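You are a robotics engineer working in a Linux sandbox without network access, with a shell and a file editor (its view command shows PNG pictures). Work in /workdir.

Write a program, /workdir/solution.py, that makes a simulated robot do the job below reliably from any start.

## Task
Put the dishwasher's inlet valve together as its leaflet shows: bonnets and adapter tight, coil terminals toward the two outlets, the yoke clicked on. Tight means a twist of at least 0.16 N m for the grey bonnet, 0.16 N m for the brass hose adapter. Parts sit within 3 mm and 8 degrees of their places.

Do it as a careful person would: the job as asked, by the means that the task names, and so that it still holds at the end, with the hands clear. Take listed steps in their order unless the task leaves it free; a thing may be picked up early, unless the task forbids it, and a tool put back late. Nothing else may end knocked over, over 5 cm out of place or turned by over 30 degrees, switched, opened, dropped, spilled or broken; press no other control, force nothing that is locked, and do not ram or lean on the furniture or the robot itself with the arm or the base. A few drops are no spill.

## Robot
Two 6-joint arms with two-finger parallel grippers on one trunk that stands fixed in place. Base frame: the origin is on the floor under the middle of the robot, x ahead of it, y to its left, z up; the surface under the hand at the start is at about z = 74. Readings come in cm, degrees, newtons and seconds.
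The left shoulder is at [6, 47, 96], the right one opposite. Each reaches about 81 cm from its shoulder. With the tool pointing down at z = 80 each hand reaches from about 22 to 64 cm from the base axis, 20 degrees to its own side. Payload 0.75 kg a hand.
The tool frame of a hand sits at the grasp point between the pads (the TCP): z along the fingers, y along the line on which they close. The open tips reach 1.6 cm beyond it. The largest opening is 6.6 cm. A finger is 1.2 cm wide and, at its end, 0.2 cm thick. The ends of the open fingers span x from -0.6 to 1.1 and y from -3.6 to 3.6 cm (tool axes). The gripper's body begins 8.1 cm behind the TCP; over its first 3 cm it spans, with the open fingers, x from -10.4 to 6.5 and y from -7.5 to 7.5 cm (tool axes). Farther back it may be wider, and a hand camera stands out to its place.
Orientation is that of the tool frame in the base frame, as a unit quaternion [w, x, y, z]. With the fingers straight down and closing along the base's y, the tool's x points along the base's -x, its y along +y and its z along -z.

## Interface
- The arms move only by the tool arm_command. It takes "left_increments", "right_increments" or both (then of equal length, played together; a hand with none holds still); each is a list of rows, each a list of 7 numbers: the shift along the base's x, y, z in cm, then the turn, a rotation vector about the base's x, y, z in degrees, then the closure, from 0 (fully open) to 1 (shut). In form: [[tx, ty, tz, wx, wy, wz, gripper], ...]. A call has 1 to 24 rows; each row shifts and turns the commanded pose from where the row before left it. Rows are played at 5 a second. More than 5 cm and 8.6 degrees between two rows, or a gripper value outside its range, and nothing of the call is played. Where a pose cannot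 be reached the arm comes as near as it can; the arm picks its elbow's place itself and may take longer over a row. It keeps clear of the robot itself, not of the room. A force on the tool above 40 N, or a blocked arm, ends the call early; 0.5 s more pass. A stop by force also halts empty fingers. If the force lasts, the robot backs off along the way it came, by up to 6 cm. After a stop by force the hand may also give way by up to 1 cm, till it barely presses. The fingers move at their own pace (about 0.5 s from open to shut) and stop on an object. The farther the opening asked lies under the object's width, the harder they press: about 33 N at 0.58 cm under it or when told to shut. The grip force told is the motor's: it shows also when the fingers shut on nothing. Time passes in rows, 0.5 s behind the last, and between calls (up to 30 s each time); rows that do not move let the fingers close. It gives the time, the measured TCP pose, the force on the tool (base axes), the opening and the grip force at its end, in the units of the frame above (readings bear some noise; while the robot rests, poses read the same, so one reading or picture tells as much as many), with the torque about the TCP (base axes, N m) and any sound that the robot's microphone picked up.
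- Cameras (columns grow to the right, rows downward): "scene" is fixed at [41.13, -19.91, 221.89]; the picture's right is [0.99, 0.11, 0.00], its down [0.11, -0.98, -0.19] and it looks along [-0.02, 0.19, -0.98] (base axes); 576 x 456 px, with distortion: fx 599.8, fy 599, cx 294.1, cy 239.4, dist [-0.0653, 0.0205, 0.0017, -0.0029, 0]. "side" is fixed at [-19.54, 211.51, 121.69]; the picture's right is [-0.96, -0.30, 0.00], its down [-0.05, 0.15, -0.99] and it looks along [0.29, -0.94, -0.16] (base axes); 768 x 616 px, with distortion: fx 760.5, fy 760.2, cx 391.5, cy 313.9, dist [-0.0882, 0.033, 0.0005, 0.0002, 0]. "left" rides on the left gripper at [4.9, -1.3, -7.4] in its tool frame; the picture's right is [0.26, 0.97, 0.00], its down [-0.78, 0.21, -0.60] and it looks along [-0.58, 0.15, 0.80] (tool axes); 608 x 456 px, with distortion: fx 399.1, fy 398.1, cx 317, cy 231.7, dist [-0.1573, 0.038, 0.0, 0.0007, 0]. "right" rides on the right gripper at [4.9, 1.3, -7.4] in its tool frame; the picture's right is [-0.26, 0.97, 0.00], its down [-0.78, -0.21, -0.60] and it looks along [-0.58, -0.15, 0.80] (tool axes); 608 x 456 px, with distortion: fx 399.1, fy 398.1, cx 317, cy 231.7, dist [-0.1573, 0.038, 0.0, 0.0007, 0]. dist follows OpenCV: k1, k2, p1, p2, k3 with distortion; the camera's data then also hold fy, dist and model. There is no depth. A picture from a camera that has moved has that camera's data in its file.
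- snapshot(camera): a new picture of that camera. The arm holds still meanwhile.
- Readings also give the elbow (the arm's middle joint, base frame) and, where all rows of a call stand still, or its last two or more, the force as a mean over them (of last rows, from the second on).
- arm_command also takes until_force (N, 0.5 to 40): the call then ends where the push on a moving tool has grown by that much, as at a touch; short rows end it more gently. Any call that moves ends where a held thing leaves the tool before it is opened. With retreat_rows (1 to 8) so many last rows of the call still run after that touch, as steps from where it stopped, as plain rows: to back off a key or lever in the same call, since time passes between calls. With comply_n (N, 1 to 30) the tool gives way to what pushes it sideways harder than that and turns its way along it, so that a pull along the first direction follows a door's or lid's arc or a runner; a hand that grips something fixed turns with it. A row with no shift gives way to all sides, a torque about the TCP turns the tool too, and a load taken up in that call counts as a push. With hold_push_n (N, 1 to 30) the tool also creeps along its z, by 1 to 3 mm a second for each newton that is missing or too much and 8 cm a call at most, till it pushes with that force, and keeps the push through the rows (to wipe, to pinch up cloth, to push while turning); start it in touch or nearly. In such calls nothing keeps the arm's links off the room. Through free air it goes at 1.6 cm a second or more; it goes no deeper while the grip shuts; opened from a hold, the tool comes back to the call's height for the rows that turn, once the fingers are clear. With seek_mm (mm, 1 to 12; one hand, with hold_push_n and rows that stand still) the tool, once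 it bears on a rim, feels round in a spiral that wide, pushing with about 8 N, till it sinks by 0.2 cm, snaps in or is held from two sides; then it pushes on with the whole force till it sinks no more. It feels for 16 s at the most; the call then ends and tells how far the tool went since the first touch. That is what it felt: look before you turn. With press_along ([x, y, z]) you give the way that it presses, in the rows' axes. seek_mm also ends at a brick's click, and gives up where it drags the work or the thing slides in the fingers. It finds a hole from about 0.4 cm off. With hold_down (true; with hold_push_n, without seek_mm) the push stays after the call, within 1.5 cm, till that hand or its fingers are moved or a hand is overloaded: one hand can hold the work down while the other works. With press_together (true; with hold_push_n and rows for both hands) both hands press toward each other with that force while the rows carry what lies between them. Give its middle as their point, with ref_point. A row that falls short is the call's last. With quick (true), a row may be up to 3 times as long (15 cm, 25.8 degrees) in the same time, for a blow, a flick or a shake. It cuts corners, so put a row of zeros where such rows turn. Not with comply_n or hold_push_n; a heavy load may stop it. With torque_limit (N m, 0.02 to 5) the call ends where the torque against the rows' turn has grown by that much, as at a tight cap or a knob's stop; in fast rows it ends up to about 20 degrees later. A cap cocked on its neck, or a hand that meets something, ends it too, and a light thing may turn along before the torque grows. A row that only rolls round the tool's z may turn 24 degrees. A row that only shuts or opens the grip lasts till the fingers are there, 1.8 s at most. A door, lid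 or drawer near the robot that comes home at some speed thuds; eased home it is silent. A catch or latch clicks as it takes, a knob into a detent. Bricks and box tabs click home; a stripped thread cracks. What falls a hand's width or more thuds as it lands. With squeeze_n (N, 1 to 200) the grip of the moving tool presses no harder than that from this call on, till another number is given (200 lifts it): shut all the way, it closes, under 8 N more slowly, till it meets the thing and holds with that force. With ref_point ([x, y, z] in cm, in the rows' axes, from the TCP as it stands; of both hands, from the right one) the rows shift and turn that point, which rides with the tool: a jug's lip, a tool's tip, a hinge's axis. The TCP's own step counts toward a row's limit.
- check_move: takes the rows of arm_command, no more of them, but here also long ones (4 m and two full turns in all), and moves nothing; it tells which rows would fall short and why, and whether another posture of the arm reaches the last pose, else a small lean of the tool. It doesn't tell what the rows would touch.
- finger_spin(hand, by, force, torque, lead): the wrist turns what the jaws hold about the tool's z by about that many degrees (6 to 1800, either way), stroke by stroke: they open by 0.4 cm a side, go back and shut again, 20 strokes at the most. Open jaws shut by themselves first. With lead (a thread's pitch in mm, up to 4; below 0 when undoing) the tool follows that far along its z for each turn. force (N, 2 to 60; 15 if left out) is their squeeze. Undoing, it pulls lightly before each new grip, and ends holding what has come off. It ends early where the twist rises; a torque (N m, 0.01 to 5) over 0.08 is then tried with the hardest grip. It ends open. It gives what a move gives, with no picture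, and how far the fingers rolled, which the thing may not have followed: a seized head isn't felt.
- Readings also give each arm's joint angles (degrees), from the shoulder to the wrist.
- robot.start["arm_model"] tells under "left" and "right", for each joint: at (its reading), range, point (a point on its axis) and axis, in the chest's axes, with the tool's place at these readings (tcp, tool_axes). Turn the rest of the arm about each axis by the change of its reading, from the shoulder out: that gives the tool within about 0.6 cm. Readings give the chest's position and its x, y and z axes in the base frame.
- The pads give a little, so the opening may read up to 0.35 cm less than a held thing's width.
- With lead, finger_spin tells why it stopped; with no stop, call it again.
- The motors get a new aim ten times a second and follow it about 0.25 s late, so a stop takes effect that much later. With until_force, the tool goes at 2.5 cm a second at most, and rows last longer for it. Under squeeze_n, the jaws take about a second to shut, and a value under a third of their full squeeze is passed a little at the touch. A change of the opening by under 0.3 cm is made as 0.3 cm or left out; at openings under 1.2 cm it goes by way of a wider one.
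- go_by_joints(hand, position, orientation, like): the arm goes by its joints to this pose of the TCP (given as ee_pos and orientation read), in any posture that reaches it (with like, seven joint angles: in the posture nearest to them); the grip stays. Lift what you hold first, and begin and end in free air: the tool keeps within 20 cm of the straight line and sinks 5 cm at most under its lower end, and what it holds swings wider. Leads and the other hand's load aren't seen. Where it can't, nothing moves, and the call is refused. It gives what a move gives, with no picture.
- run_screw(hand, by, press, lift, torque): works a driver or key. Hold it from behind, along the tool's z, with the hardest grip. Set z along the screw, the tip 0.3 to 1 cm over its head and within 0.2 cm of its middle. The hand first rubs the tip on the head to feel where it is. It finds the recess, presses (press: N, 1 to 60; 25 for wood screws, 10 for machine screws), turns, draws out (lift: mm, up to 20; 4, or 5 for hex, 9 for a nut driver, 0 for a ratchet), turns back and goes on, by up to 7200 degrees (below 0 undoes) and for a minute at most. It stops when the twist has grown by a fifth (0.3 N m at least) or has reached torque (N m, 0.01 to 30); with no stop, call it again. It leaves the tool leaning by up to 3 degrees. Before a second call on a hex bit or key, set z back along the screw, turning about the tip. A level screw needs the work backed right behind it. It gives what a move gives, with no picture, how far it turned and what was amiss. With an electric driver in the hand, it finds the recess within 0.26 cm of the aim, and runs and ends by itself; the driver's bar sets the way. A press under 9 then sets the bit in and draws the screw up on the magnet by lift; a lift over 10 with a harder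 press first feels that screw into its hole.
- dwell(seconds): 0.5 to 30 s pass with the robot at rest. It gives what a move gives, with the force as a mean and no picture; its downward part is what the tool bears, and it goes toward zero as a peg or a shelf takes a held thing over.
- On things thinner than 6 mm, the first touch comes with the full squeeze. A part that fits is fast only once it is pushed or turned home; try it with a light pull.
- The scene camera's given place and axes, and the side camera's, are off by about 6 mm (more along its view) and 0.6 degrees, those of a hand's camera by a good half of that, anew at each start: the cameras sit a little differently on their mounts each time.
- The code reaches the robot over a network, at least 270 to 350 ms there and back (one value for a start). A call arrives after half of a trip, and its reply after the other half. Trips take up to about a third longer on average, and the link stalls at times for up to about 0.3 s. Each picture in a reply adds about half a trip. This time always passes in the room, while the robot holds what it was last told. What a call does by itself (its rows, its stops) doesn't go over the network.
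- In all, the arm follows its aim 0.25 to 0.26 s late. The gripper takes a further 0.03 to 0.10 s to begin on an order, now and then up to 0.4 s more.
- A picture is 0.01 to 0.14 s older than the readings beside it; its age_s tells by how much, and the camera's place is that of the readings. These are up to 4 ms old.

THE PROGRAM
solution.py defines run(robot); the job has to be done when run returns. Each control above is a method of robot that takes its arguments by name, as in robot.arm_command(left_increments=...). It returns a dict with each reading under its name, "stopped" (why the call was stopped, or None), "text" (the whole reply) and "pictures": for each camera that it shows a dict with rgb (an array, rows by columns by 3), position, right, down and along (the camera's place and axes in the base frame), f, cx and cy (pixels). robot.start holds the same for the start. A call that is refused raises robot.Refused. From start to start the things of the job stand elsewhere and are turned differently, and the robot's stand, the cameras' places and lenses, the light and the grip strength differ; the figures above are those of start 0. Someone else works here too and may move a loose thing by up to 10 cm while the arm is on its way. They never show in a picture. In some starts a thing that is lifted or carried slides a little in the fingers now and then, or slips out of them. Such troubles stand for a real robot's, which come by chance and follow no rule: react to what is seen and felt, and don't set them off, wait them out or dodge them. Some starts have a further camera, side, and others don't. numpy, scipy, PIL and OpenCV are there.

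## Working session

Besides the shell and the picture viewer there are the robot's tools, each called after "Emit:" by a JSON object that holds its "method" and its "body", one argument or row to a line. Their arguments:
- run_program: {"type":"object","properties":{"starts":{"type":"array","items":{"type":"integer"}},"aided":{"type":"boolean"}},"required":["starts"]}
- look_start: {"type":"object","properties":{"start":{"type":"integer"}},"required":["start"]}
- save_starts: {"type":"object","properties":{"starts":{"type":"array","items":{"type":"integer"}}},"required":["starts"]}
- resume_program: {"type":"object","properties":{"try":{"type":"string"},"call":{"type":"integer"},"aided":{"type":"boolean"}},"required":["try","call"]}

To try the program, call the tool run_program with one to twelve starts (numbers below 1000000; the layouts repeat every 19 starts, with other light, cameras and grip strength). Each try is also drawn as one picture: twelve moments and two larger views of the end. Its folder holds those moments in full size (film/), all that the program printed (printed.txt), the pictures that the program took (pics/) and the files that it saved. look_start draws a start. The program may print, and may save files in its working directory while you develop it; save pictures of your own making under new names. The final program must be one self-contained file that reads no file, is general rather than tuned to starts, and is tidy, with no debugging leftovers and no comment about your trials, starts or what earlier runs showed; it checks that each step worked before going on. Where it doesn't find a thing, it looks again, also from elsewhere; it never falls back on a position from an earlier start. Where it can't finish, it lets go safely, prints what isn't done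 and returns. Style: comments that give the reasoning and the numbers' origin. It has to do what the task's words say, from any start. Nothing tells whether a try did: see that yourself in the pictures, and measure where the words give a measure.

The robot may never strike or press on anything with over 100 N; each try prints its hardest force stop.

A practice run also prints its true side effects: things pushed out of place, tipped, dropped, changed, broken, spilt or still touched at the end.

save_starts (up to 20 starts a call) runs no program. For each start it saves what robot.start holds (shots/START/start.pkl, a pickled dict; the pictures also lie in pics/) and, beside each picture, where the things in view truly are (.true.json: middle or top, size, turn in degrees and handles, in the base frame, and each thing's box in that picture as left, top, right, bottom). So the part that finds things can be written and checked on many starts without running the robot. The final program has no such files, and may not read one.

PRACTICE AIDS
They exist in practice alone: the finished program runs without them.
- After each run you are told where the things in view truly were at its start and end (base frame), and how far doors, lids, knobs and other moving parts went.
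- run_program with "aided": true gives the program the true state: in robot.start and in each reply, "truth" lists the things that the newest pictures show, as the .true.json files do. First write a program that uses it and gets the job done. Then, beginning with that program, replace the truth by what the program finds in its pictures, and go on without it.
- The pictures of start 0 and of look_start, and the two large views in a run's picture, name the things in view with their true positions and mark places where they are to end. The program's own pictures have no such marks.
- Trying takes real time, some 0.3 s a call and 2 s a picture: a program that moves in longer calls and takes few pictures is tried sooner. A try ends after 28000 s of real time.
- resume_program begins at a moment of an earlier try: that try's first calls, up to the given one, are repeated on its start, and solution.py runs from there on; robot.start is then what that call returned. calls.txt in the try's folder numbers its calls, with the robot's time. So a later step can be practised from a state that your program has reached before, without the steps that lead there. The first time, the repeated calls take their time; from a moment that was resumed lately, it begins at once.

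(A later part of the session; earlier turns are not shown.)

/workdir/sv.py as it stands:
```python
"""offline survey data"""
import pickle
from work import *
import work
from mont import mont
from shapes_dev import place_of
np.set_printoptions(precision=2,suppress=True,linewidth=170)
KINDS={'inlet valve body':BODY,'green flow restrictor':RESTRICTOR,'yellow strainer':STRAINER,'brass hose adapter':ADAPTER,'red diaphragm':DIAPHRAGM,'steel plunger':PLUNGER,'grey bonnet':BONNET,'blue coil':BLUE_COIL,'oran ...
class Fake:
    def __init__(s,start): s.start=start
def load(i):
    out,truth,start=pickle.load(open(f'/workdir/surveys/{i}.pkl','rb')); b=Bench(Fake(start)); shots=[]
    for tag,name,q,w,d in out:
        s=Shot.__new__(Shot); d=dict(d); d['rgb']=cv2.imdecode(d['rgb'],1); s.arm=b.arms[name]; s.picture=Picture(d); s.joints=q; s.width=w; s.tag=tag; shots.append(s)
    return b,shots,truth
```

```bash
cd /workdir; cat > solution.py <<'E'
def run(robot):
    def show(r): print('\n'.join(l for l in r['text'].split('\n') if not l.startswith(('right','chest','left_elbow','left_wrist','left_grip'))))
    show(robot.start)
    show(robot.arm_command(left_increments=[[0,0,0,0,0,0,0.55]]))
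    show(robot.arm_command(left_increments=[[0,0,0.5,0,0,0,0.55]]*8))
E
sed -n 588,596p runs/036_start1/calls.txt
```

```text
588 1771.1 s arm_command
589 1773.1 s arm_command
590 1774.9 s arm_command
591 1776.7 s arm_command
592 1778.7 s arm_command
593 1780.1 s arm_command
594 1781.2 s go_by_joints
595 1783.6 s arm_command
596 1784.7 s go_by_joints
```

Emit:
{"method": "resume_program", "body": {
  "try": "036_start1",
  "call": 592
}}

```text
start 1: the program ran to its end; ended at 1783 s after 2 calls; force stops 0; side effects: none; picture: runs/038_start1/film.png
truly, at the start (base frame, cm): inlet valve body middle [45.2, 4.0, 76.5], turned -90.0 degrees; red diaphragm middle [36.8, 15.9, 74.8], turned 122.0 degrees; steel plunger middle [47.2, 28.7, 76.0], turned -24.0 degrees; blue coil middle [50.6, -23.0, 75.5], turned -48.0 degrees; red diaphragm middle [56.0, -0.1, 74.8], turned -59.0 degrees; steel plunger middle [41.3, 15.7, 76.0], turned 27.0 degrees; orange coil middle [40.8, -8.3, 75.5], turned 179.0 degrees; green flow restrictor middle [55.1, 7.6, 74.6], turned 70.0 degrees; yellow strainer middle [48.8, 13.6, 75.0], turned 41.0 degrees; grey bonnet middle [48.8, -10.3, 75.7], turned 103.0 degrees; grey bonnet middle [28.7, 12.7, 75.7], turned 83.0 degrees; black yoke middle [32.2, -7.8, 75.0], turned -32.0 degrees; brass hose adapter middle [55.4, -13.6, 75.9], turned 1.0 degrees; plunger block middle [50.5, 22.0, 74.8], turned -64.0 degrees; brown starter box inner wall middle [41.1, -31.8, 74.1], turned to 0.0 degrees (shut 90.0, open 0.0); brown starter box wall top middle [41.1, -34.3, 74.1], turned to -0.0 degrees (shut 90.0, open 0.0)
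truly, at the end (base frame, cm): inlet valve body middle [32.4, 6.3, 76.5], turned -93.0 degrees; red diaphragm middle [31.2, 9.3, 77.6], turned 84.0 degrees; steel plunger middle [31.3, 9.3, 79.6], turned -76.0 degrees; blue coil middle [50.6, -23.0, 75.5], turned -48.0 degrees; red diaphragm middle [30.9, 3.3, 77.6], turned -93.0 degrees; steel plunger middle [30.9, 3.3, 79.6], turned 0.0 degrees; orange coil middle [40.8, -8.3, 75.5], turned 179.0 degrees; green flow restrictor middle [36.4, 6.0, 77.2], turned 66.0 degrees; yellow strainer middle [36.4, 6.1, 78.9], turned 22.0 degrees; grey bonnet middle [48.8, -10.3, 75.7], turned 103.0 degrees; grey bonnet middle [31.2, 9.3, 79.6], turned -13.0 degrees; black yoke middle [32.2, -7.8, 75.0], turned -32.0 degrees; brass hose adapter middle [36.4, 6.1, 79.9], turned 168.0 degrees; plunger block middle [50.5, 22.0, 74.8], turned -64.0 degrees; brown starter box right side middle [29.7, -46.3, 74.1], turned to 0.0 degrees (shut 90.0, open 0.0); brown starter box right back ear middle [29.7, -55.7, 74.1], turned to 0.0 degrees (shut 90.0, open 0.0)
truly, parts that move: brown starter box inner wall turns from 90 (shut) to 0 (open) degrees: 0 at the start, 0 to 0 on the way, 0 at the end; brown starter box wall top turns from 90 (shut) to 0 (open) degrees: -0 at the start, -0 to -0 on the way, -0 at the end; brown starter box front wall turns from 90 (shut) to 0 (open) degrees: -0 at the start, -0 to -0 on the way, -0 at the end; brown starter box right side turns from 90 (shut) to 0 (open) degrees: 0 at the start, 0 to 0 on the way, 0 at the end; brown starter box right back ear turns from 90 (shut) to 0 (open) degrees: 0 at the start, 0 to 0 on the way, 0 at the end; brown starter box right front ear turns from 90 (shut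) to 0 (open) degrees: -0 at the start, -0 to -0 on the way, -0 at the end; brown starter box left front ear turns from 90 (shut) to 0 (open) degrees: -0 at the start, -0 to -0 on the way, -0 at the end
t: 1778.7
left_ee_pos: [31.65, 8.28, 80.31]
left_orientation: [-0.001, 0.24, 0.971, -0.017]
left_force: [0.3, -1.4, 15.2]
left_joint angles: [55.8, 33.6, 0.0, 91.8, 1.9, 53.3, 26.9]
left joints allow a turn about the tool's z of: [200.0, -150.0]
t: 1780.1
left_ee_pos: [31.61, 8.24, 80.33]
left_orientation: [0.0, 0.242, 0.97, -0.016]
left_force: [-0.5, -1.3, -0.3]
left_mean force: [0.22, -0.71, 0.22]
left_joint angles: [56.0, 33.6, 0.0, 91.8, 1.7, 53.4, 26.9]
left hand out of reach, approached as far as the arm can: row 1 (row 1: the arm can't take that pose from this posture; short by 0.0 cm and 3.0 degrees)
left joints allow a turn about the tool's z of: [200.0, -140.0]
t: 1782.6
left_ee_pos: [30.72, 9.6, 81.53]
left_orientation: [-0.008, 0.242, 0.97, -0.009]
left_force: [-0.4, 0.1, -4.3]
left_joint angles: [55.9, 30.5, 0.0, 94.8, 1.7, 54.9, 26.8]
left joints allow a turn about the tool's z of: [200.0, -140.0]
```

```bash
cd /workdir; for s in 1 5 8 15 17; do echo start $s; grep -B1 "couldn't follow" runs/036_start$s/log.txt | grep roll | cut -c1-150; done; echo; for s in 3 4 6 7 9 11 2; do echo start $s; grep  " roll " runs/036_start$s/log.txt | awk '{for(i=1;i<=NF;i++) if($i=="T" && $(i+1)>0.33) print}' | cut -c1-150 | head -8; done
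```

```text
start 1
  [592] roll 8  z 80.36 F [-0.3 -0.8 15.8] T 0.39 w 1.78 [([32.8, 5.3, 76.5], -92.0), ([31.5, 8.3, 79.6], -12.0)]
  [736] roll 8  z 80.33 F [ 2.2 -5.3 17.1] T 0.37 w 1.78 [([32.3, 4.7, 76.5], -103.0), ([30.4, 2.1, 79.6], 46.0)]
  [757] roll 8  z 80.36 F [-1.  -3.4 14.5] T 0.46 w 1.73 [([33.4, 3.1, 76.6], -129.0), ([30.4, 1.6, 79.6], 17.0)]
  [781] roll 8  z 80.36 F [ 1.7 -3.3 15.4] T 0.41 w 1.73 [([33.3, 2.4, 76.5], -140.0), ([30.2, 1.5, 79.6], 6.0)]
  [798] roll 7  z 80.28 F [ 0.9 -3.9 16.2] T 0.44 w 1.73 [([33.3, 2.0, 76.5], -144.0), ([30.1, 1.4, 79.6], 2.0)]
  [836] roll 8  z 80.26 F [-2.2  0.7 14.1] T 0.44 w 1.73 [([34.8, 9.4, 76.5], -145.0), ([31.6, 8.8, 79.6], 1.0)]
  [859] roll 7  z 80.29 F [ 0.6 -5.8 16.3] T 0.42 w 1.7 [([34.6, 7.8, 76.5], -168.0), ([31.4, 8.5, 79.6], -22.0)]
start 5
  [772] roll 7  z 80.33 F [ 1.9 -2.9 16.2] T 0.46 w 1.72 [([40.4, 8.9, 76.5], -93.0), ([39.2, 11.9, 79.6], 149.0)]
  [931] roll 7  z 80.35 F [ 0.3 -2.6 15.4] T 0.41 w 1.78 [([39.9, 8.1, 76.5], -102.0), ([38.0, 5.5, 79.6], 62.0)]
  [949] roll 8  z 80.35 F [-1.6  2.3 14.5] T 0.43 w 1.74 [([40.6, 7.5, 76.5], -111.0), ([38.2, 5.2, 79.6], 53.0)]
  [965] roll 8  z 80.37 F [ 0.  -2.1 15.5] T 0.43 w 1.71 [([40.5, 7.3, 76.5], -115.0), ([38.0, 5.2, 79.6], 45.0)]
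  [999] roll 7  z 80.33 F [ 1.6 -4.4 14.3] T 0.36 w 1.79 [([38.0, 9.2, 76.5], -125.0), ([35.1, 7.6, 79.6], 35.0)]
  [1016] roll 7  z 80.31 F [ 1.4 -6.9 14.9] T 0.50 w 1.72 [([37.8, 8.9, 76.5], -131.0), ([34.8, 7.5, 79.6], 29.0)]
  [1033] roll 8  z 80.29 F [ 0.7 -4.7 15.4] T 0.38 w 1.74 [([37.9, 7.5, 76.5], -146.0), ([34.6, 6.9, 79.6], 13.0)]
  [1060] roll 8  z 80.30 F [-0.9 -1.6 16.1] T 0.39 w 1.72 [([37.5, 6.7, 76.5], -155.0), ([34.2, 6.6, 79.6], 5.0)]
start 8
  [683] roll 8  z 80.26 F [ 1.7 -3.1 17. ] T 0.37 w 1.79 [([37.0, 7.5, 76.5], -1.0), ([39.9, 6.1, 79.6], 92.0)]
  [702] roll 8  z 80.26 F [ 0.9 -1.6 17.2] T 0.40 w 1.79 [([37.3, 7.6, 76.5], -1.0), ([40.3, 6.2, 79.6], 90.0)]
  [719] roll 7  z 80.26 F [-4.1  2.8 16.8] T 0.45 w 1.75 [([37.2, 7.6, 76.5], -1.0), ([40.1, 6.2, 79.6], 90.0)]
  [736] roll 7  z 80.26 F [ 1.1 -2.8 18. ] T 0.47 w 1.75 [([37.3, 7.4, 76.5], -2.0), ([40.2, 6.0, 79.6], 89.0)]
  [765] roll 7  z 80.28 F [ 1.9 -5.9 16. ] T 0.56 w 1.71 [([37.3, 7.7, 76.5], -8.0), ([40.1, 5.9, 79.6], 83.0)]
start 15
  [536] roll 8  z 80.37 F [-0.3  1.9 15.6] T 0.41 w 1.73 [([34.2, -4.8, 76.5], -75.0), ([32.1, -2.2, 79.6], -126.0)]
  [721] roll 8  z 80.37 F [-0.6 -1.8 14.7] T 0.41 w 1.78 [([34.4, -4.7, 76.5], -73.0), ([34.0, -8.0, 79.6], 104.0)]
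start 17
  [329] roll 8  z 80.57 F [ 3.   1.7 12.8] T 0.41 w 3.22 [([34.3, -2.8, 76.5], -95.0), ([38.3, -3.2, 79.9], -79.0)]
  [346] roll 8  z 80.64 F [ 1.1  1.2 14. ] T 0.44 w 3.22 [([34.8, -1.4, 76.5], -111.0), ([38.6, -2.8, 79.9], -98.0)]
  [666] roll 31  z 80.53 F [ 0.4  1.1 16. ] T 0.16 w 1.71 [([34.9, -2.7, 76.5], -106.0), ([34.4, 0.5, 79.8], -168.0)]

start 3
  [375] roll 8  z 80.32 F [ 0.1  0.  13.2] T 0.38 w 3.22 [([39.1, 8.8, 76.5], 71.0), ([35.3, 10.1, 79.9], 155.0)]
  [631] roll 8  z 80.33 F [-4.2  5.8 16.9] T 0.38 w 1.77 [([39.5, 9.0, 76.5], 71.0), ([39.8, 5.8, 79.6], -72.0)]
  [829] roll 8  z 80.38 F [ 0.6 -1.3 16.5] T 0.37 w 1.8 [([39.7, 8.9, 76.5], 69.0), ([42.1, 11.2, 79.6], 67.0)]
start 4
start 6
  [539] roll 8  z 80.55 F [ 1.1  0.4 12.7] T 0.35 w 3.3 [([40.7, -11.5, 76.5], 91.0), ([36.6, -11.6, 79.9], 105.0)]
  [857] roll 8  z 80.36 F [ 1.5 -1.  16.9] T 0.40 w 1.75 [([41.5, -11.0, 76.5], 88.0), ([42.8, -14.0, 79.6], 146.0)]
  [986] roll 8  z 80.38 F [-0.4 -0.6 15.7] T 0.36 w 1.76 [([41.3, -11.1, 76.5], 87.0), ([42.8, -8.2, 79.6], -62.0)]
start 7
  [291] roll 8  z 80.55 F [ 0.2 -0.7 10.2] T 0.34 w 3.2 [([46.9, 18.8, 76.5], -93.0), ([51.0, 18.5, 79.9], -114.0)]
  [538] roll 8  z 80.32 F [ 1.8 -2.2 17. ] T 0.35 w 1.76 [([46.8, 19.0, 76.5], -96.0), ([45.7, 22.1, 79.6], -145.0)]
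  [681] roll 8  z 80.36 F [-0.7 -0.7 18.1] T 0.38 w 1.72 [([46.7, 19.0, 76.5], -99.0), ([44.9, 16.3, 79.6], 59.0)]
start 9
  [407] roll 8  z 80.57 F [ 0.9  2.1 11.9] T 0.35 w 3.22 [([43.6, 16.6, 76.5], 58.0), ([40.1, 18.7, 79.9], 147.0)]
  [409] roll 8  z 80.53 F [-0.6  0.3 11.8] T 0.39 w 3.22 [([43.1, 15.8, 76.5], 50.0), ([40.0, 18.4, 79.9], 133.0)]
  [704] roll 7  z 80.33 F [ 0.1 -0.9 17.6] T 0.38 w 1.78 [([43.5, 15.7, 76.5], 47.0), ([42.4, 12.6, 79.6], -138.0)]
  [851] roll 8  z 80.31 F [-1.1 -2.3 14.9] T 0.35 w 1.78 [([44.1, 16.1, 76.5], 46.0), ([47.2, 17.3, 79.6], 81.0)]
  [852] roll 8  z 80.31 F [ 0.5 -1.6 16.9] T 0.39 w 1.8 [([44.1, 16.1, 76.5], 46.0), ([47.2, 17.3, 79.6], 75.0)]
  [853] roll 8  z 80.34 F [ 2.9 -2.9 16. ] T 0.36 w 1.78 [([44.1, 16.1, 76.5], 46.0), ([47.2, 17.3, 79.6], 75.0)]
  [854] roll 8  z 80.37 F [ 0.5 -1.4 15.9] T 0.39 w 1.75 [([44.1, 16.1, 76.5], 46.0), ([47.2, 17.3, 79.6], 75.0)]
start 11
  [314] roll 8  z 80.51 F [ 1.  -1.4 12.4] T 0.39 w 3.23 [([45.4, 14.0, 76.5], -89.0), ([49.4, 14.0, 79.9], -119.0)]
  [577] roll 8  z 80.28 F [-2.8  2.4 15.4] T 0.38 w 1.79 [([46.0, 14.2, 76.5], -94.0), ([44.8, 17.3, 79.6], 60.0)]
  [741] roll 8  z 80.35 F [ 3.7 -5.3 15.2] T 0.35 w 1.79 [([46.5, 13.8, 76.5], -97.0), ([44.8, 11.0, 79.6], -174.0)]
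  [742] roll 7  z 80.33 F [ 4.2 -6.  15.9] T 0.45 w 1.79 [([46.5, 13.9, 76.5], -97.0), ([44.8, 11.0, 79.6], 178.0)]
start 2
  [304] roll 8  z 80.50 F [ 2.1 -3.2 13.7] T 0.34 w 3.2 [([47.3, 17.7, 76.5], 78.0), ([43.3, 18.5, 79.9], -77.0)]
  [536] roll 7  z 80.31 F [ 2.  -2.8 14.2] T 0.34 w 1.76 [([47.3, 17.0, 76.5], 75.0), ([47.8, 13.8, 79.6], -107.0)]
  [690] roll 8  z 80.33 F [-6.1  2.6 16.3] T 0.38 w 1.78 [([47.1, 17.6, 76.5], 71.0), ([49.3, 20.0, 79.6], 155.0)]
```

```bash
cd /workdir; sed -n 491,572p runs/036_start2/log.txt | cut -c1-200; cat bm.py
```

```text
 [724] to grip orange coil right at [55.48  0.27 75.5 ] tilt 45 pitch 45
  [729] orange coil True s0.78v1.13 d [-0.  -0.1  0.1] err[-2.9  4.5  0.1] tilt 1/0
  [734] aimed [-0.8 -0.  -1.6]
  [735] orange coil True s0.75v0.97 d [ 0.1  0.1 -0.1] err[-2.8  4.5  0. ] tilt 1/0
  [736] down 2.4 [-0.2  1.6  2.9] F [-2.5 -3.1  1.9]
 [737] gripped orange coil right tilt 45 pitch 45 w 3.52/3.62 at [55.14  0.37 76.83] q [  50.   67.   45.  -44.   45. -106.]
  [739] orange coil True s0.68v1.00 d [0.6 0.1 0.2] err[-2.7  4.2 -0.5] tilt 1/1
 [739] to set down
   <740> stopped in row 7 (right hand): the held thing left the tool; the commanded pose is now the measured one
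!! [740] Setback: the orange coil slipped out of the fingers.
 [741] to relocate orange coil [47.42  3.05 80.9 ]
 [748] find orange coil True [52.88 -0.29 75.81] err[16.4  3.  -3.9] tilt 90/90
 [748] relocated orange coil lost=False [52.88 -0.29 75.81] err[16.4  3.  -3.9] tilt 90/90
 [748] to grip orange coil left at [52.88 -0.29 75.81] tilt 30 pitch 90
  [754] orange coil True s0.60v0.92 s0.67v0.90 d [-0.6  0.3  0.1] err[15.8  3.3 -3.9] tilt 90/90
  [759] aimed [-0.2 -0.6 -1.7]
  [760] orange coil True s0.61v0.96 s0.64v0.89 d [-0.4  0.1  0.1] err[15.5  3.4 -3.8] tilt 90/90
  [761] down 3.2 [-2.3  2.2 -3.7] F [-4.1  5.3  2.1]
 [762] gripped orange coil left tilt 29 pitch 90 w 2.96/3.0 at [50.45 -0.05 76.58] q [-52.  65.  43.  23.  55. -62.]
  [764] orange coil True s0.61v1.02 s0.71v1.02 s0.71v1.02 d [ 0.9 -0.5  1.4] err[14.4  3.4 -3.1] tilt 90/90
 [764] to set down
  [766] orange coil True s0.73v0.99 d [ 1.5 -0.1 -2.1] err[15.9  2.8 -3. ] tilt 90/89
  [769] aimed [-0.3 -0.8 -0. ]
  [770] orange coil True s0.75v1.01 d [-0.2 -0.  -0. ] err[15.5  3.  -0.4] tilt 90/90
  [771] down 0.8 [ 0.2 -1.6 -0.1] F [-2.5  5.4  4.4]
  [775] orange coil True s0.62v1.05 d [-2.7 -0.2  0.1] err[13.1  3.1  0.2] tilt 90/90
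 [775] set down [35.52  3.29 85.09]
 [775] to grip orange coil left at [36.74  3.81 75.82] tilt 0 pitch 90
  [778] orange coil True s0.78v1.07 d [-0.1 -0.1  0.1] err[12.9  3.   0.2] tilt 91/90
  [782] aimed [ 0.5 -0.7  0.4]
  [783] orange coil True s0.75v1.00 d [-0.1 -0.1  0. ] err[12.8  2.9  0.2] tilt 91/90
  [784] down 3.2 [ 0.3  0.1 -0.1] F [ 0.5 -1.   2.4]
 [785] gripped orange coil left tilt 0 pitch 90 w 2.92/3.0 at [35.12  3.92 76.87] q [-54.  48.  72.  -4.  60. -54.]
  [787] orange coil True s0.63v1.09 d [ 0.5 -0.3  0.2] err[13.1  2.2  0. ] tilt 91/89
 [787] to set down
  [789] orange coil True s0.64v0.97 d [-0.1  0.   0.2] err[ 5.4 -9.9  0.5] tilt 89/91
  [792] aimed [ 1.2  0.5 -0.2]
  [793] orange coil True s0.66v0.92 d [-0.1  0.   0.1] err[ 4.9 -9.2 -0. ] tilt 90/91
  [794] down 0.8 [ 1.5 -0.1  1.2] F [-1.8  3.7  5.3]
  [798] orange coil True s0.65v1.00 d [-0.1 -0.6  0.1] err[ 5.7 -9.2  0.2] tilt 90/90
 [798] set down [35.13  5.01 84.95]
 [798] to grip orange coil right at [37.13  3.93 75.82] tilt 45 pitch 90
  [803] orange coil True s0.64v1.09 d [-0.9  0.   0. ] err[ 4.7 -9.2  0.2] tilt 90/90
  [808] aimed [ 2.1 -0.3  0.2]
  [809] orange coil True s0.66v1.10 d [-0.5  0.1 -0.5] err[ 4.3 -9.1 -0.3] tilt 91/90
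  [814] aimed [-0.   1.1  3.7]
  [815] orange coil True s0.57v1.14 s0.69v1.14 d [-0.1 -0.9  1.5] err[  4.2 -10.    1.1] tilt 90/90
  [816] down 3.2 [-2.5 -0.5 -3.5] F [-8.  -6.7  2.8]
 [817] gripped orange coil right tilt 45 pitch 90 w 2.92/3.0 at [36.49  4.58 76.4 ] q [44. 62. 57. 54. 64. 81.]
  [819] orange coil True s0.58v1.05 s0.51v0.78 s0.51v0.78 d [-0.1  1.4 -0.5] err[ 4.5 -9.4  0.9] tilt 91/90
 [819] to set down
  [821] orange coil True s0.59v0.99 s0.58v0.99 s0.58v0.99 d [0.1 0.  0.2] err[ -3.5 -11.7   0.6] tilt 89/92
  [824] aimed [ 0.2 -0.1  1. ]
  [825] orange coil True s0.54v0.93 s0.55v0.91 s0.55v0.91 d [ 0.  -0.   0.1] err[ -3.9 -11.6   1.3] tilt 90/91
  [826] down 0.8 [0.3 1.2 2.1] F [-4.6 -4.6  6.3]
  [830] orange coil True s0.72v1.00 d [ 0.8 -0.7  0. ] err[ -3.9 -12.    0.1] tilt 90/90
 [830] set down [33.37  2.43 85.16]
 [830] to grip orange coil right at [37.11  4.07 75.81] tilt 45 pitch 90
  [833] orange coil True s0.65v1.19 d [0.5 0.6 0.2] err[ -3.4 -11.4   0.3] tilt 89/90
  [838] aimed [-0.8 -1.   0.1]
  [839] orange coil True s0.64v1.10 d [ 0.  -0.   0.2] err[ -3.4 -11.4   0.5] tilt 88/90
  [841] aimed [0.4 0.6 0.6]
  [842] orange coil True s0.68v1.14 d [ 0.1 -0.1  0.1] err[ -3.3 -11.5   0.6] tilt 88/90
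  [843] down 3.2 [-2.8 -2.2 -3.8] F [-4.3 -4.2  3.4]
 [844] gripped orange coil right tilt 45 pitch 90 w 2.92/3.0 at [36.93  4.71 76.39] q [49. 49. 84. 75. 29. 82.]
  [846] orange coil True s0.53v0.83 s0.53v0.83 s0.53v0.83 d [ 0.8  0.8 -0.1] err[ -3.1 -11.    0.7] tilt 89/90
 [846] to set down
  [849] orange coil True s0.60v1.00 s0.60v1.00 s0.60v1.00 d [ 0.1  0.1 -0.1] err[-4.   2.7 14.5] tilt 91/89
  [854] aimed [1.8 2.5 6.6]
  [855] orange coil True s0.62v1.06 d [-0.3  0.3  1.2] err[-3.9  2.5 15.2] tilt 91/90
  [859] aimed [-0.8 -1.1 -0.1]
  [860] orange coil True s0.55v1.21 s0.50v0.95 s0.51v0.94 d [ 0.9 -0.3  1.3] err[-1.4  3.2  7.6] tilt 90/90
   <861> stopped in row 16 (right hand): the force on the tool passed its limit at 40 N (the readings are from after th
!! [861] Setback: the right arm was stopped: stopped in row 16 (right hand): the force on the tool passed its limit at 40 N (the readings are from after the stop); the commanded pose is now the measur
  [864] orange coil False s0.26v0.77 s0.29v0.82 s0.34v1.00 d [0. 0. 0.] err[-2.2  3.4  1.1] tilt 89/87
 [864] to set down
  [869] aimed [0.1 0.2 0.2]
  [871] down 0.8 [0.3 0.5 0.7] F [-4.3 -5.3  2.4]
 [873] set down [32.62  3.92 79.31]
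 [873] to relocate orange coil [33.03  4.04 75.83]
 [879] find orange coil True [33.01  3.93 75.8 ] err[-2.1  2.9 -0. ] tilt 90/90
 [879] relocated orange coil lost=False [33.01  3.93 75.8 ] err[-2.1  2.9 -0. ] tilt 90/90
from sv import *
import time
from layouts import layout
def truth_bench(i):
    out,truth,start=pickle.load(open(f'/workdir/surveys/{i}.pkl','rb')); b=Bench(Fake(start))
    for t in truth:
        if t['name'] in KINDS:
            th=next(x for x in b.things if x.lost and x.kind is KINDS[t['name']]); th.put(place_of(t),.1)
        if t['name']=='valve leaflet': lf=t
    return b,truth
if __name__=='__main__':
  ims=[]
  for i in range(19):
    b,truth=truth_bench(i); lf=next(t for t in truth if t['name']=='valve leaflet')
    pl=pose((*lf['centre'][:2],74),rot((lf['yaw']+90)*Z))@shift(-9.7); b.leaflets=[(leaflet_shape(42),pl)]
    P=Planner(b); r=P.screw_room(P.worker,b.body.pose); t0=time.time()
    k=5; im=np.full((95*k,75*k,3),235,np.uint8); px=lambda p:np.c_[(p[:,0]-5)*k,(50-p[:,1])*k].astype(np.int32)
    for t in b.present: cv2.fillConvexPoly(im,cv2.convexHull(px(apply(t.pose,t.kind.points))),(60,100,150) if t.kind is BLOCK else (120,120,120))
    cv2.polylines(im,[px(P.table.points[P.table.vertices])],True,(0,160,0)); cv2.polylines(im,[px(apply(pl,[(0,-21,0),(0,21,0)]))],False,(0,0,0),2)
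    for s in (47,-47): cv2.circle(im,tuple(px(np.array([[6,s]]))[0].tolist()),55*k,(180,180,180),1)
    if r<0:
        try:
            arm,G,w,path,bl=P.body_move(b.body)
            print(i,'room %.1f'%r,arm.name,'tilt %.0f'%angle_between((b.body.pose@G)[:3,2],-Z),'move',(path[-1]-b.body.pose)[:2,3],'%.0f'%rotvec(path[-1]@inv(b.body.pose))[2],'room %.1f'%max(P.screw_room(a,path[-1]) for a in b.arms.values()),[t.kind.name for t in bl],'%.1fs'%(time.time()-t0))
            cv2.polylines(im,[px(apply(path[-1],[(-6.2,-4.8,0),(6.2,-4.8,0),(6.2,7.4,0),(-6.2,7.4,0)]))],True,(0,0,255),2)
        except Trouble as e: print(i,e)
    else: print(i,'room %.1f'%r)
    cv2.putText(im,str(i),(5,20),0,.7,(0,0,0),2); ims.append(im)
  mont(ims,'v/a.png',5)
```

```bash
cd /workdir; for s in 3 5 6 9 17; do echo "--- start $s"; grep -n "^!!" runs/036_start$s/log.txt | grep -v "follow" | cut -c1-130; ls runs/036_start$s | grep -E "miss|jump" | tr '\n' ' '; echo; done
```

```text
--- start 3
304:!! [488] Setback: the plunger didn't enter its seat.
680:!! [993] The valve is put together.

--- start 5
186:!! [352] Setback: the fingers didn't close squarely on the diaphragm.
192:!! [364] Setback: the fingers didn't close squarely on the diaphragm.
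198:!! [376] Setback: the fingers didn't close squarely on the diaphragm.
223:!! [411] Setback: the plunger isn't where it should be.
229:!! [437] Setback: the plunger isn't where it should be.
235:!! [445] Setback: the plunger isn't where it should be.
243:!! [458] Setback: the plunger isn't where it should be.
277:!! [580] Setback: the plunger isn't where it should be.
283:!! [590] Setback: the plunger isn't where it should be.
289:!! [598] Setback: the plunger isn't where it should be.
295:!! [605] Setback: the plunger isn't where it should be.
602:!! [1040] Setback: the valve body isn't where it should be.
623:!! [1067] Setback: the valve body isn't where it should be.
638:!! [1089] Setback: the valve body isn't where it should be.
663:!! [1122] Setback: the valve body isn't where it should be.
788:!! [1292] The valve is put together.
jump_1006_valve_body.png jump_1142_valve_body.png jump_956_valve_body.png miss_1040_valve_body.png miss_1067_valve_body.png miss_1089_valve_body.png miss_1122_valve_body.png miss_411_plunger.png miss_437_plunger.png miss_445_plunger.png miss_458_plunger.png miss_580_plunger.png miss_590_plunger.png miss_598_plunger.png miss_605_plunger.png 
--- start 6
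203:!! [570] Setback: the diaphragm didn't enter its seat.
210:!! [586] Setback: the left arm was stopped: stopped in row 13 (left hand): the force on the tool passed its limit at 40 N (the
268:!! [659] Setback: the plunger is nowhere to be seen.
543:!! [1067] Setback: the orange coil doesn't sit well.
602:!! [1135] The valve is put together.
jump_570_diaphragm.png jump_576_diaphragm.png jump_796_valve_body.png 
--- start 9
28:!! [117] Setback: the plunger isn't where it should be.
121:!! [264] Setback: the adapter slipped out of the fingers.
306:!! [507] Setback: the plunger didn't enter its seat.
579:!! [878] Setback: the blue coil slipped out of the fingers.
729:!! [1093] The valve is put together.
jump_330_valve_body.png miss_117_plunger.png 
--- start 17
177:!! [353] Setback: the right hand is too far off to take aim.
272:!! [463] Setback: the plunger isn't where it should be.
278:!! [471] Setback: the plunger isn't where it should be.
284:!! [483] Setback: the plunger isn't where it should be.
290:!! [491] Setback: the plunger isn't where it should be.
325:!! [554] Setback: the plunger didn't enter its seat.
613:!! [936] The valve is put together.
jump_432_valve_body.png miss_463_plunger.png miss_471_plunger.png miss_483_plunger.png miss_491_plunger.png 
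```

```bash
cd /workdir; grep -h -B7 "squarely" runs/036_start5/log.txt runs/036_start7/log.txt | cut -c1-150 | head -24; grep -h gripped runs/036_start*/log.txt | sed -E 's/.*gripped (.*) (left|right) tilt ([0-9]+) pitch ([0-9]+) w ([0-9.]+)\/([0-9.]+).*/\1 \6 \5/' | sort | awk '{k=$1" "$2" "$(NF-1); a[k]=a[k]" "$NF} END{for(k in a) print k":"a[k]}' | sed -E 's/ +/ /g' | awk -F: '{n=split($2,v," "); print $1": n="n, v[1], v[int(n/10)+1], v[int(n/2)+1], v[n]}' | sort | head -40
```

```text
 [335] to grip diaphragm left at [55.98  4.39 74.88] tilt 30 pitch 30
  [338] diaphragm True s0.90v0.72 d [-0.1  0.1 -0. ] err[ 0.8  3.  -0. ] tilt 0/0
  [343] aimed [0.7 1.6 0. ]
  [344] diaphragm True s0.85v1.00 d [ 0.  -0.1 -0. ] err[ 0.8  2.9 -0. ] tilt 0/0
  [349] aimed [ 0.8 -0.9  1.1]
  [350] diaphragm True s0.84v1.00 d [ 0. -0. -0.] err[ 0.8  2.9 -0.1] tilt 0/0
  [351] down 2.0 [-0.6  0.7 -1.7] F [-6.3  4.7  3.7]
!! [352] Setback: the fingers didn't close squarely on the diaphragm.
 [355] to grip diaphragm left at [55.98  4.39 74.87] tilt 30 pitch 30
  [358] diaphragm None s0.98v0.19 d [0. 0. 0.] err[ 0.8  2.9 -0.1] tilt 0/0
  [361] aimed [-0.1  0.6 -0.1]
  [362] diaphragm True s0.84v1.00 d [-0. -0. -0.] err[ 0.8  2.9 -0.1] tilt 0/0
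  [363] down 2.0 [-1.6  2.6 -4. ] F [-6.2  3.7  3.1]
!! [364] Setback: the fingers didn't close squarely on the diaphragm.
 [367] to grip diaphragm left at [55.98  4.39 74.87] tilt 30 pitch 30
  [370] diaphragm True s0.96v0.29 d [-0.  0.  0.] err[ 0.8  2.9 -0.1] tilt 0/0
  [373] aimed [0.8 0.1 0.7]
  [374] diaphragm True s0.82v1.00 d [ 0. -0. -0.] err[ 0.8  2.9 -0.1] tilt 0/0
  [375] down 2.0 [-1.1  1.6 -2.8] F [-5.7  4.8  2.6]
!! [376] Setback: the fingers didn't close squarely on the diaphragm.
--
  [318] diaphragm True s0.85v0.91 d [-0.5 -0.   0.2] err[-9.9  4.9  0.1] tilt 1/0
== [318] t=926 done diaphragm [-3.   -0.04  2.82] true [-2.93 -0.01  3.6 ] t0 y121 body[46.9, 18.8] -93.0
 [318] to grip diaphragm left at [ 42.86 -12.46  74.87] tilt 45 pitch 45
adapter 3.44 3.44: n=112 3.2 3.21 3.28 3.32
blue coil 3.0: n=1 2.9 2.9 2.9 2.9
blue coil 3.62: n=17 3.51 3.51 3.52 3.54
bonnet 1.91 1.91: n=133 1.72 1.74 1.77 1.81
bonnet 4.26 4.26: n=8 4.0 4.0 4.1 4.12
diaphragm 1.89 1.89: n=23 1.77 1.78 1.82 2.06
orange coil 3.0: n=14 2.92 2.92 2.92 2.96
orange coil 3.62: n=33 3.51 3.51 3.52 3.54
plunger 1.19 1.19: n=24 1.07 1.08 1.09 1.12
restrictor 1.9 1.9: n=13 1.81 1.81 1.83 1.84
strainer 1.92 1.92: n=14 1.8 1.8 1.82 1.83
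valve body 2.66: n=9 2.42 2.42 2.49 2.51
yoke 1.94 1.94: n=18 1.67 1.67 1.69 1.71
yoke 2.18 2.18: n=2 2.09 2.09 2.1 2.1
```

```bash
cd /workdir; ls runs/036_start2/pics | wc -l; ls runs/036_start2/pics | sed -n '1,4p'; cat mont.py; cat shapes_dev.py | tail -25; cat tools.py | head -50; awk '$1>=741 && $1<=765 && /snapshot/' runs/036_start2/calls.txt | tr '\n' ';'; awk '$1<=748 && /snapshot/' runs/036_start2/calls.txt | wc -l
```

```text
794
000_left.json
000_left.png
000_right.json
000_right.png
import sys,cv2,numpy as np
def mont(files,out,cols=3,scale=1,rot=False):
    ims=[]
    for f in files:
        im=cv2.imread(f) if isinstance(f,str) else f
        if rot: im=im[::-1,::-1].copy()
        if scale!=1: im=cv2.resize(im,None,fx=scale,fy=scale,interpolation=cv2.INTER_CUBIC if scale>1 else cv2.INTER_AREA)
        if isinstance(f,str): cv2.putText(im,f.split('/')[-1][:-4],(3,14),0,0.5,(0,255,255),1)
        ims.append(im)
    H=max(i.shape[0] for i in ims);W=max(i.shape[1] for i in ims)
    ims=[np.pad(i,((0,H-i.shape[0]),(0,W-i.shape[1]),(0,0))) for i in ims]
    while len(ims)%cols: ims.append(ims[0]*0)
    cv2.imwrite(out,np.vstack([np.hstack(ims[i:i+cols]) for i in range(0,len(ims),cols)]))
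if __name__=='__main__':
    a=sys.argv
    mont(a[5:],a[1],int(a[2]),float(a[3]),int(a[4]))
    s=Shape(.2); s.box((-a,-a2,0),(a,a2,h),corner=c); s.ring(b,h); s.ring(b,0)
    s.box((-tx,-ty,tz0),(tx,-a2+.1,tz1),.5,c)
    for k in (-1,1):
        for z in (bz0,bz1): s.line((k*bx,-ty,z),(k*bx,-by,z))
        s.line((k*bx,-by,bz0),(k*bx,-by,bz1))
        for y in (-py,py): s.line((k*px,y,pz0),(k*px,y,pz1))
    return s.done()
def yoke(l=4.7,w=1.5,t=.8,hx=3.0,hr=1.03,bx=1.1,by=.9,h=2.0,c=.1,c2=.15):
    s=Shape(.2); s.box((-l,-w,0),(l,w,t),corner=c); s.box((-bx,-by,t),(bx,by,h),.5,c2,foot=False)
    for k in (-1,1): s.ring(hr,t,shift(k*hx)); s.ring(hr,0,shift(k*hx))
    return s.done()
def block(l=4,w=1.8,h=1.6,hx=2.2,hr=.68):
    s=Shape(.3); s.box((-l,-w,0),(l,w,h),corner=.1)
    for k in (-1,1): s.ring(hr,h,shift(k*hx))
    return s.done()
def body(px=6.2,y0=-2.6,y1=7.4,pt=.3,hx=5.2,hy0=-1.4,hy1=6.0,hr=.267,sx=3.,iy=5.4,sr=1.6,sb=1.28,sz=3.4,sf=2.83,dr=.38,br=1.79,bz=2.2,ir=1.25,ib=1.01,iz=5.,jr=1.44,jz=2.5,oz=1.24,orr=.59,oy=-4.71,cw=1.06,cz=1.87,dw=.975,dz=1.86,st=1.724,it=1.33,oe=.49):
    import fitbody
    return fitbody.make(px,y0,y1,pt,hx,hy0,hy1,hr,sx,0,iy,sr,sb,sz,sf,dr,br,bz,ir,ib,iz,jr,jz,oz,orr,oy,cw,cz,dw,dz,st,it,oe)
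MAKE=dict(diaphragm=diaphragm,restrictor=restrictor,strainer=strainer,plunger=plunger,adapter=adapter,bonnet=bonnet,coil=coil,yoke=yoke,block=block,body=body)
def kind_of(t): return next((k for k in ('block','diaphragm','restrictor','strainer','plunger','adapter','bonnet','coil','yoke','body') if k in t['name']),None)
def place_of(t):
    k=kind_of(t); R=rot([0,0,t['yaw']])
    if k=='bonnet' and t['tilt']>20: R=R@rot([0,t['tilt'],0])
    c={'body':(0,1.35,2.5),'coil':(0,-.75,1.5)}.get(k,(0,0,t['size'][2]/2))
    return pose(t['centre'],R)@pose(np.negative(c))
import pickle,sys
from work import *
np.set_printoptions(precision=2,suppress=True,linewidth=170)
from mont import mont
def tool_of(s,h):
    q=s[h+'_orientation']; return pose(s[h+'_ee_pos'],Rotation.from_quat([*q[1:],q[0]]).as_matrix())
def snaps(run):
    st,log=pickle.load(open(f'/workdir/runs/{run}/log.pkl','rb')); out=[]
    for n,k,r,s in log:
        if n=='snapshot': out.append((k['camera'],r['pictures'][k['camera']],s,r.get('truth')))
    return st,out
def true_pose(t):
    return pose([*t['centre'][:2],74],rot([0,0,t['yaw']]))
def draw(pic,items,scale=2,blind=None,im=None):
    if im is None: im=cv2.resize(pic.rgb[:,:,::-1],None,fx=scale,fy=scale,interpolation=cv2.INTER_CUBIC)
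    for i,(sh,pl) in enumerate(items):
        k,P,uv,n,w=pic.outline(sh,pl,[x for j,x in enumerate(items) if j!=i])
        for u in uv: cv2.circle(im,tuple(np.round(((u+0.5)*scale-0.5)*16).astype(int)),16,[(255,0,255),(0,255,0),(0,255,255),(255,255,0)][i%4],-1,cv2.LINE_AA,4)
    return im
def dark(pic):
    m=(pic.planes[...,0]<50).astype(np.uint8); m=cv2.morphologyEx(m,cv2.MORPH_OPEN,np.ones((15,15)))
    n,l=cv2.connectedComponents(m); ids=set(l[-1])|set(l[130:,0])|set(l[200:,-1]); ids.discard(0)
    return cv2.dilate(np.isin(l,list(ids)).astype(np.uint8),np.ones((9,9)))>0
def fit(pic,sh,pl,reaches=(16,12,8,6,4,3,2,2),blind=None,sig=(1,1,1,5,5,5),others=()):
    for r in reaches:
        k,P,uv,n,w=pic.outline(sh,pl,others,blind)
        if len(k)<6: return pl,0,0
        e,q=pic.nearest_edges(uv,n,r); J=pic.slopes(pl,P,n); x=np.zeros(6)
        for it in range(4):
            W=w*q*robust(e-J@x,r*(1.5,1,.7,.6)[it])
            x=np.linalg.solve(J.T@(J*W[:,None])+np.diag(1/np.array(sig)**2)*r*r/4,J.T@(W*e))
        pl=pl@step(x)
    return pl,(w*q*robust(e-J@x,1.5)).sum()/w.sum(),len(k)
def fitdims(make,par,free,views,iters=8,reach=3,sig=(1,1,1,5,5,5),verbose=True):
    """views: list of [pic,place,blind]"""
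    for it in range(iters):
        sh=make(**par); shs=[]
        for f in free:
            for dlt in (0.002,-0.002):
                s2=make(**{**par,f:par[f]+dlt})
                if len(s2.creases)==len(sh.creases) and len(s2.walls)==len(sh.walls): break
            shs.append((s2,dlt))
        H=np.eye(len(free))*10; g=np.zeros(len(free)); sc=[]
        for v in views:
            pic,pl,blind=v[:3]
            pl,s,_=fit(pic,sh,pl,(reach,2),blind,sig); v[1]=pl; sc.append(s)
            k,P,uv,n,w=pic.outline(sh,pl,(),blind)
            if len(k)<10: continue
            e,q=pic.nearest_edges(uv,n,reach); W=w*q*robust(e,reach*(1.2 if it<iters/2 else 0.7)); J=pic.slopes(pl,P,n); eye=inv(pl)[:3,3]
            K=np.stack([np.sum((pic.project(apply(pl,s2.edges(eye)[0][k]))-uv)*n,1)/dlt for s2,dlt in shs],1)
745 2242.9 s snapshot;748 2255.5 s snapshot;754 2273.4 s snapshot;760 2296.2 s snapshot;764 2305.5 s snapshot;186
```

```bash
cd /workdir; ls runs/036_start2/pics/*.png | sed -n '187,194p'; python3 mont.py v/a.png 3 0.8 0 $(ls runs/036_start2/pics/*.png | sed -n '189,194p'); cat $(ls runs/036_start2/pics/*.json | sed -n '190p') | head -c 600
```

```text
runs/036_start2/pics/153_left.png
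runs/036_start2/pics/1541_left.png
runs/036_start2/pics/1546_left.png
runs/036_start2/pics/1549_left.png
runs/036_start2/pics/1553_left.png
runs/036_start2/pics/1557_left.png
runs/036_start2/pics/1559_left.png
runs/036_start2/pics/1563_left.png
{"position": [28.88, 11.03, 89.92], "right": [0.6529, 0.7505, -0.1022], "down": [0.5494, -0.3763, 0.7461], "along": [0.5215, -0.5432, -0.658], "f": 399.1, "cx": 317.0, "cy": 231.7, "fy": 398.1, "dist": [-0.1573, 0.038, 0.0, 0.0007, 0], "model": "radial", "age_s": 0.046}
```

View /workdir/v/a.png

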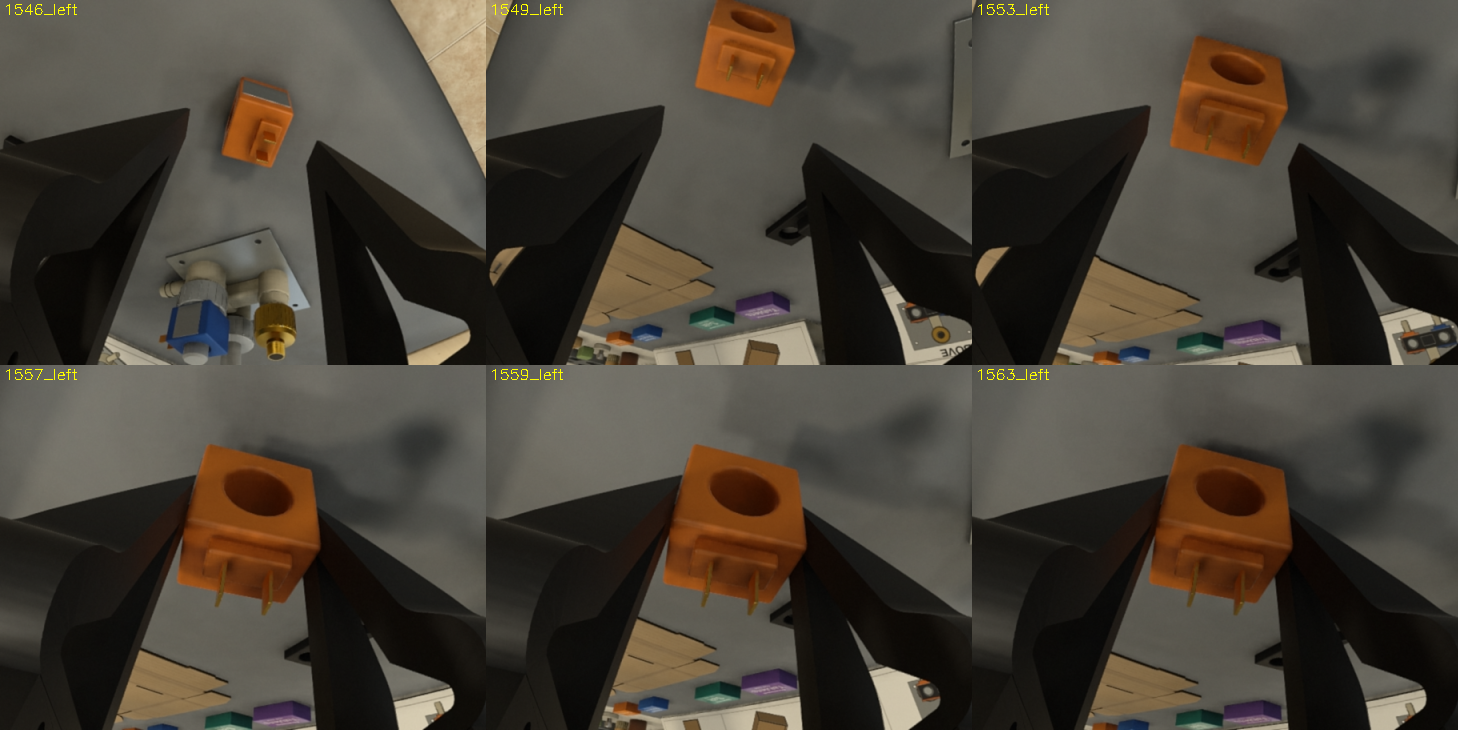

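```bash
cd /workdir; P=runs/036_start2/pics; python3 mont.py v/a.png 3 0.8 0 $P/745_*.png $P/748_*.png $P/754_*.png $P/760_*.png $P/775_*.png $P/879_*.png
```

```text
[ WARN:0@0.005] global loadsave.cpp:275 findDecoder imread_('runs/036_start2/pics/745_*.png'): can't open/read file: check file path/integrity
Traceback (most recent call last):
  File "/workdir/mont.py", line 16, in <module>
    mont(a[5:],a[1],int(a[2]),float(a[3]),int(a[4]))
    ~~~~^^^^^^^^^^^^^^^^^^^^^^^^^^^^^^^^^^^^^^^^^^^^
  File "/workdir/mont.py", line 7, in mont
    if scale!=1: im=cv2.resize(im,None,fx=scale,fy=scale,interpolation=cv2.INTER_CUBIC if scale>1 else cv2.INTER_AREA)
                    ~~~~~~~~~~^^^^^^^^^^^^^^^^^^^^^^^^^^^^^^^^^^^^^^^^^^^^^^^^^^^^^^^^^^^^^^^^^^^^^^^^^^^^^^^^^^^^^^^^
cv2.error: OpenCV(4.12.0) /io/opencv/modules/imgproc/src/resize.cpp:4208: error: (-215:Assertion failed) !ssize.empty() in function 'resize'
```

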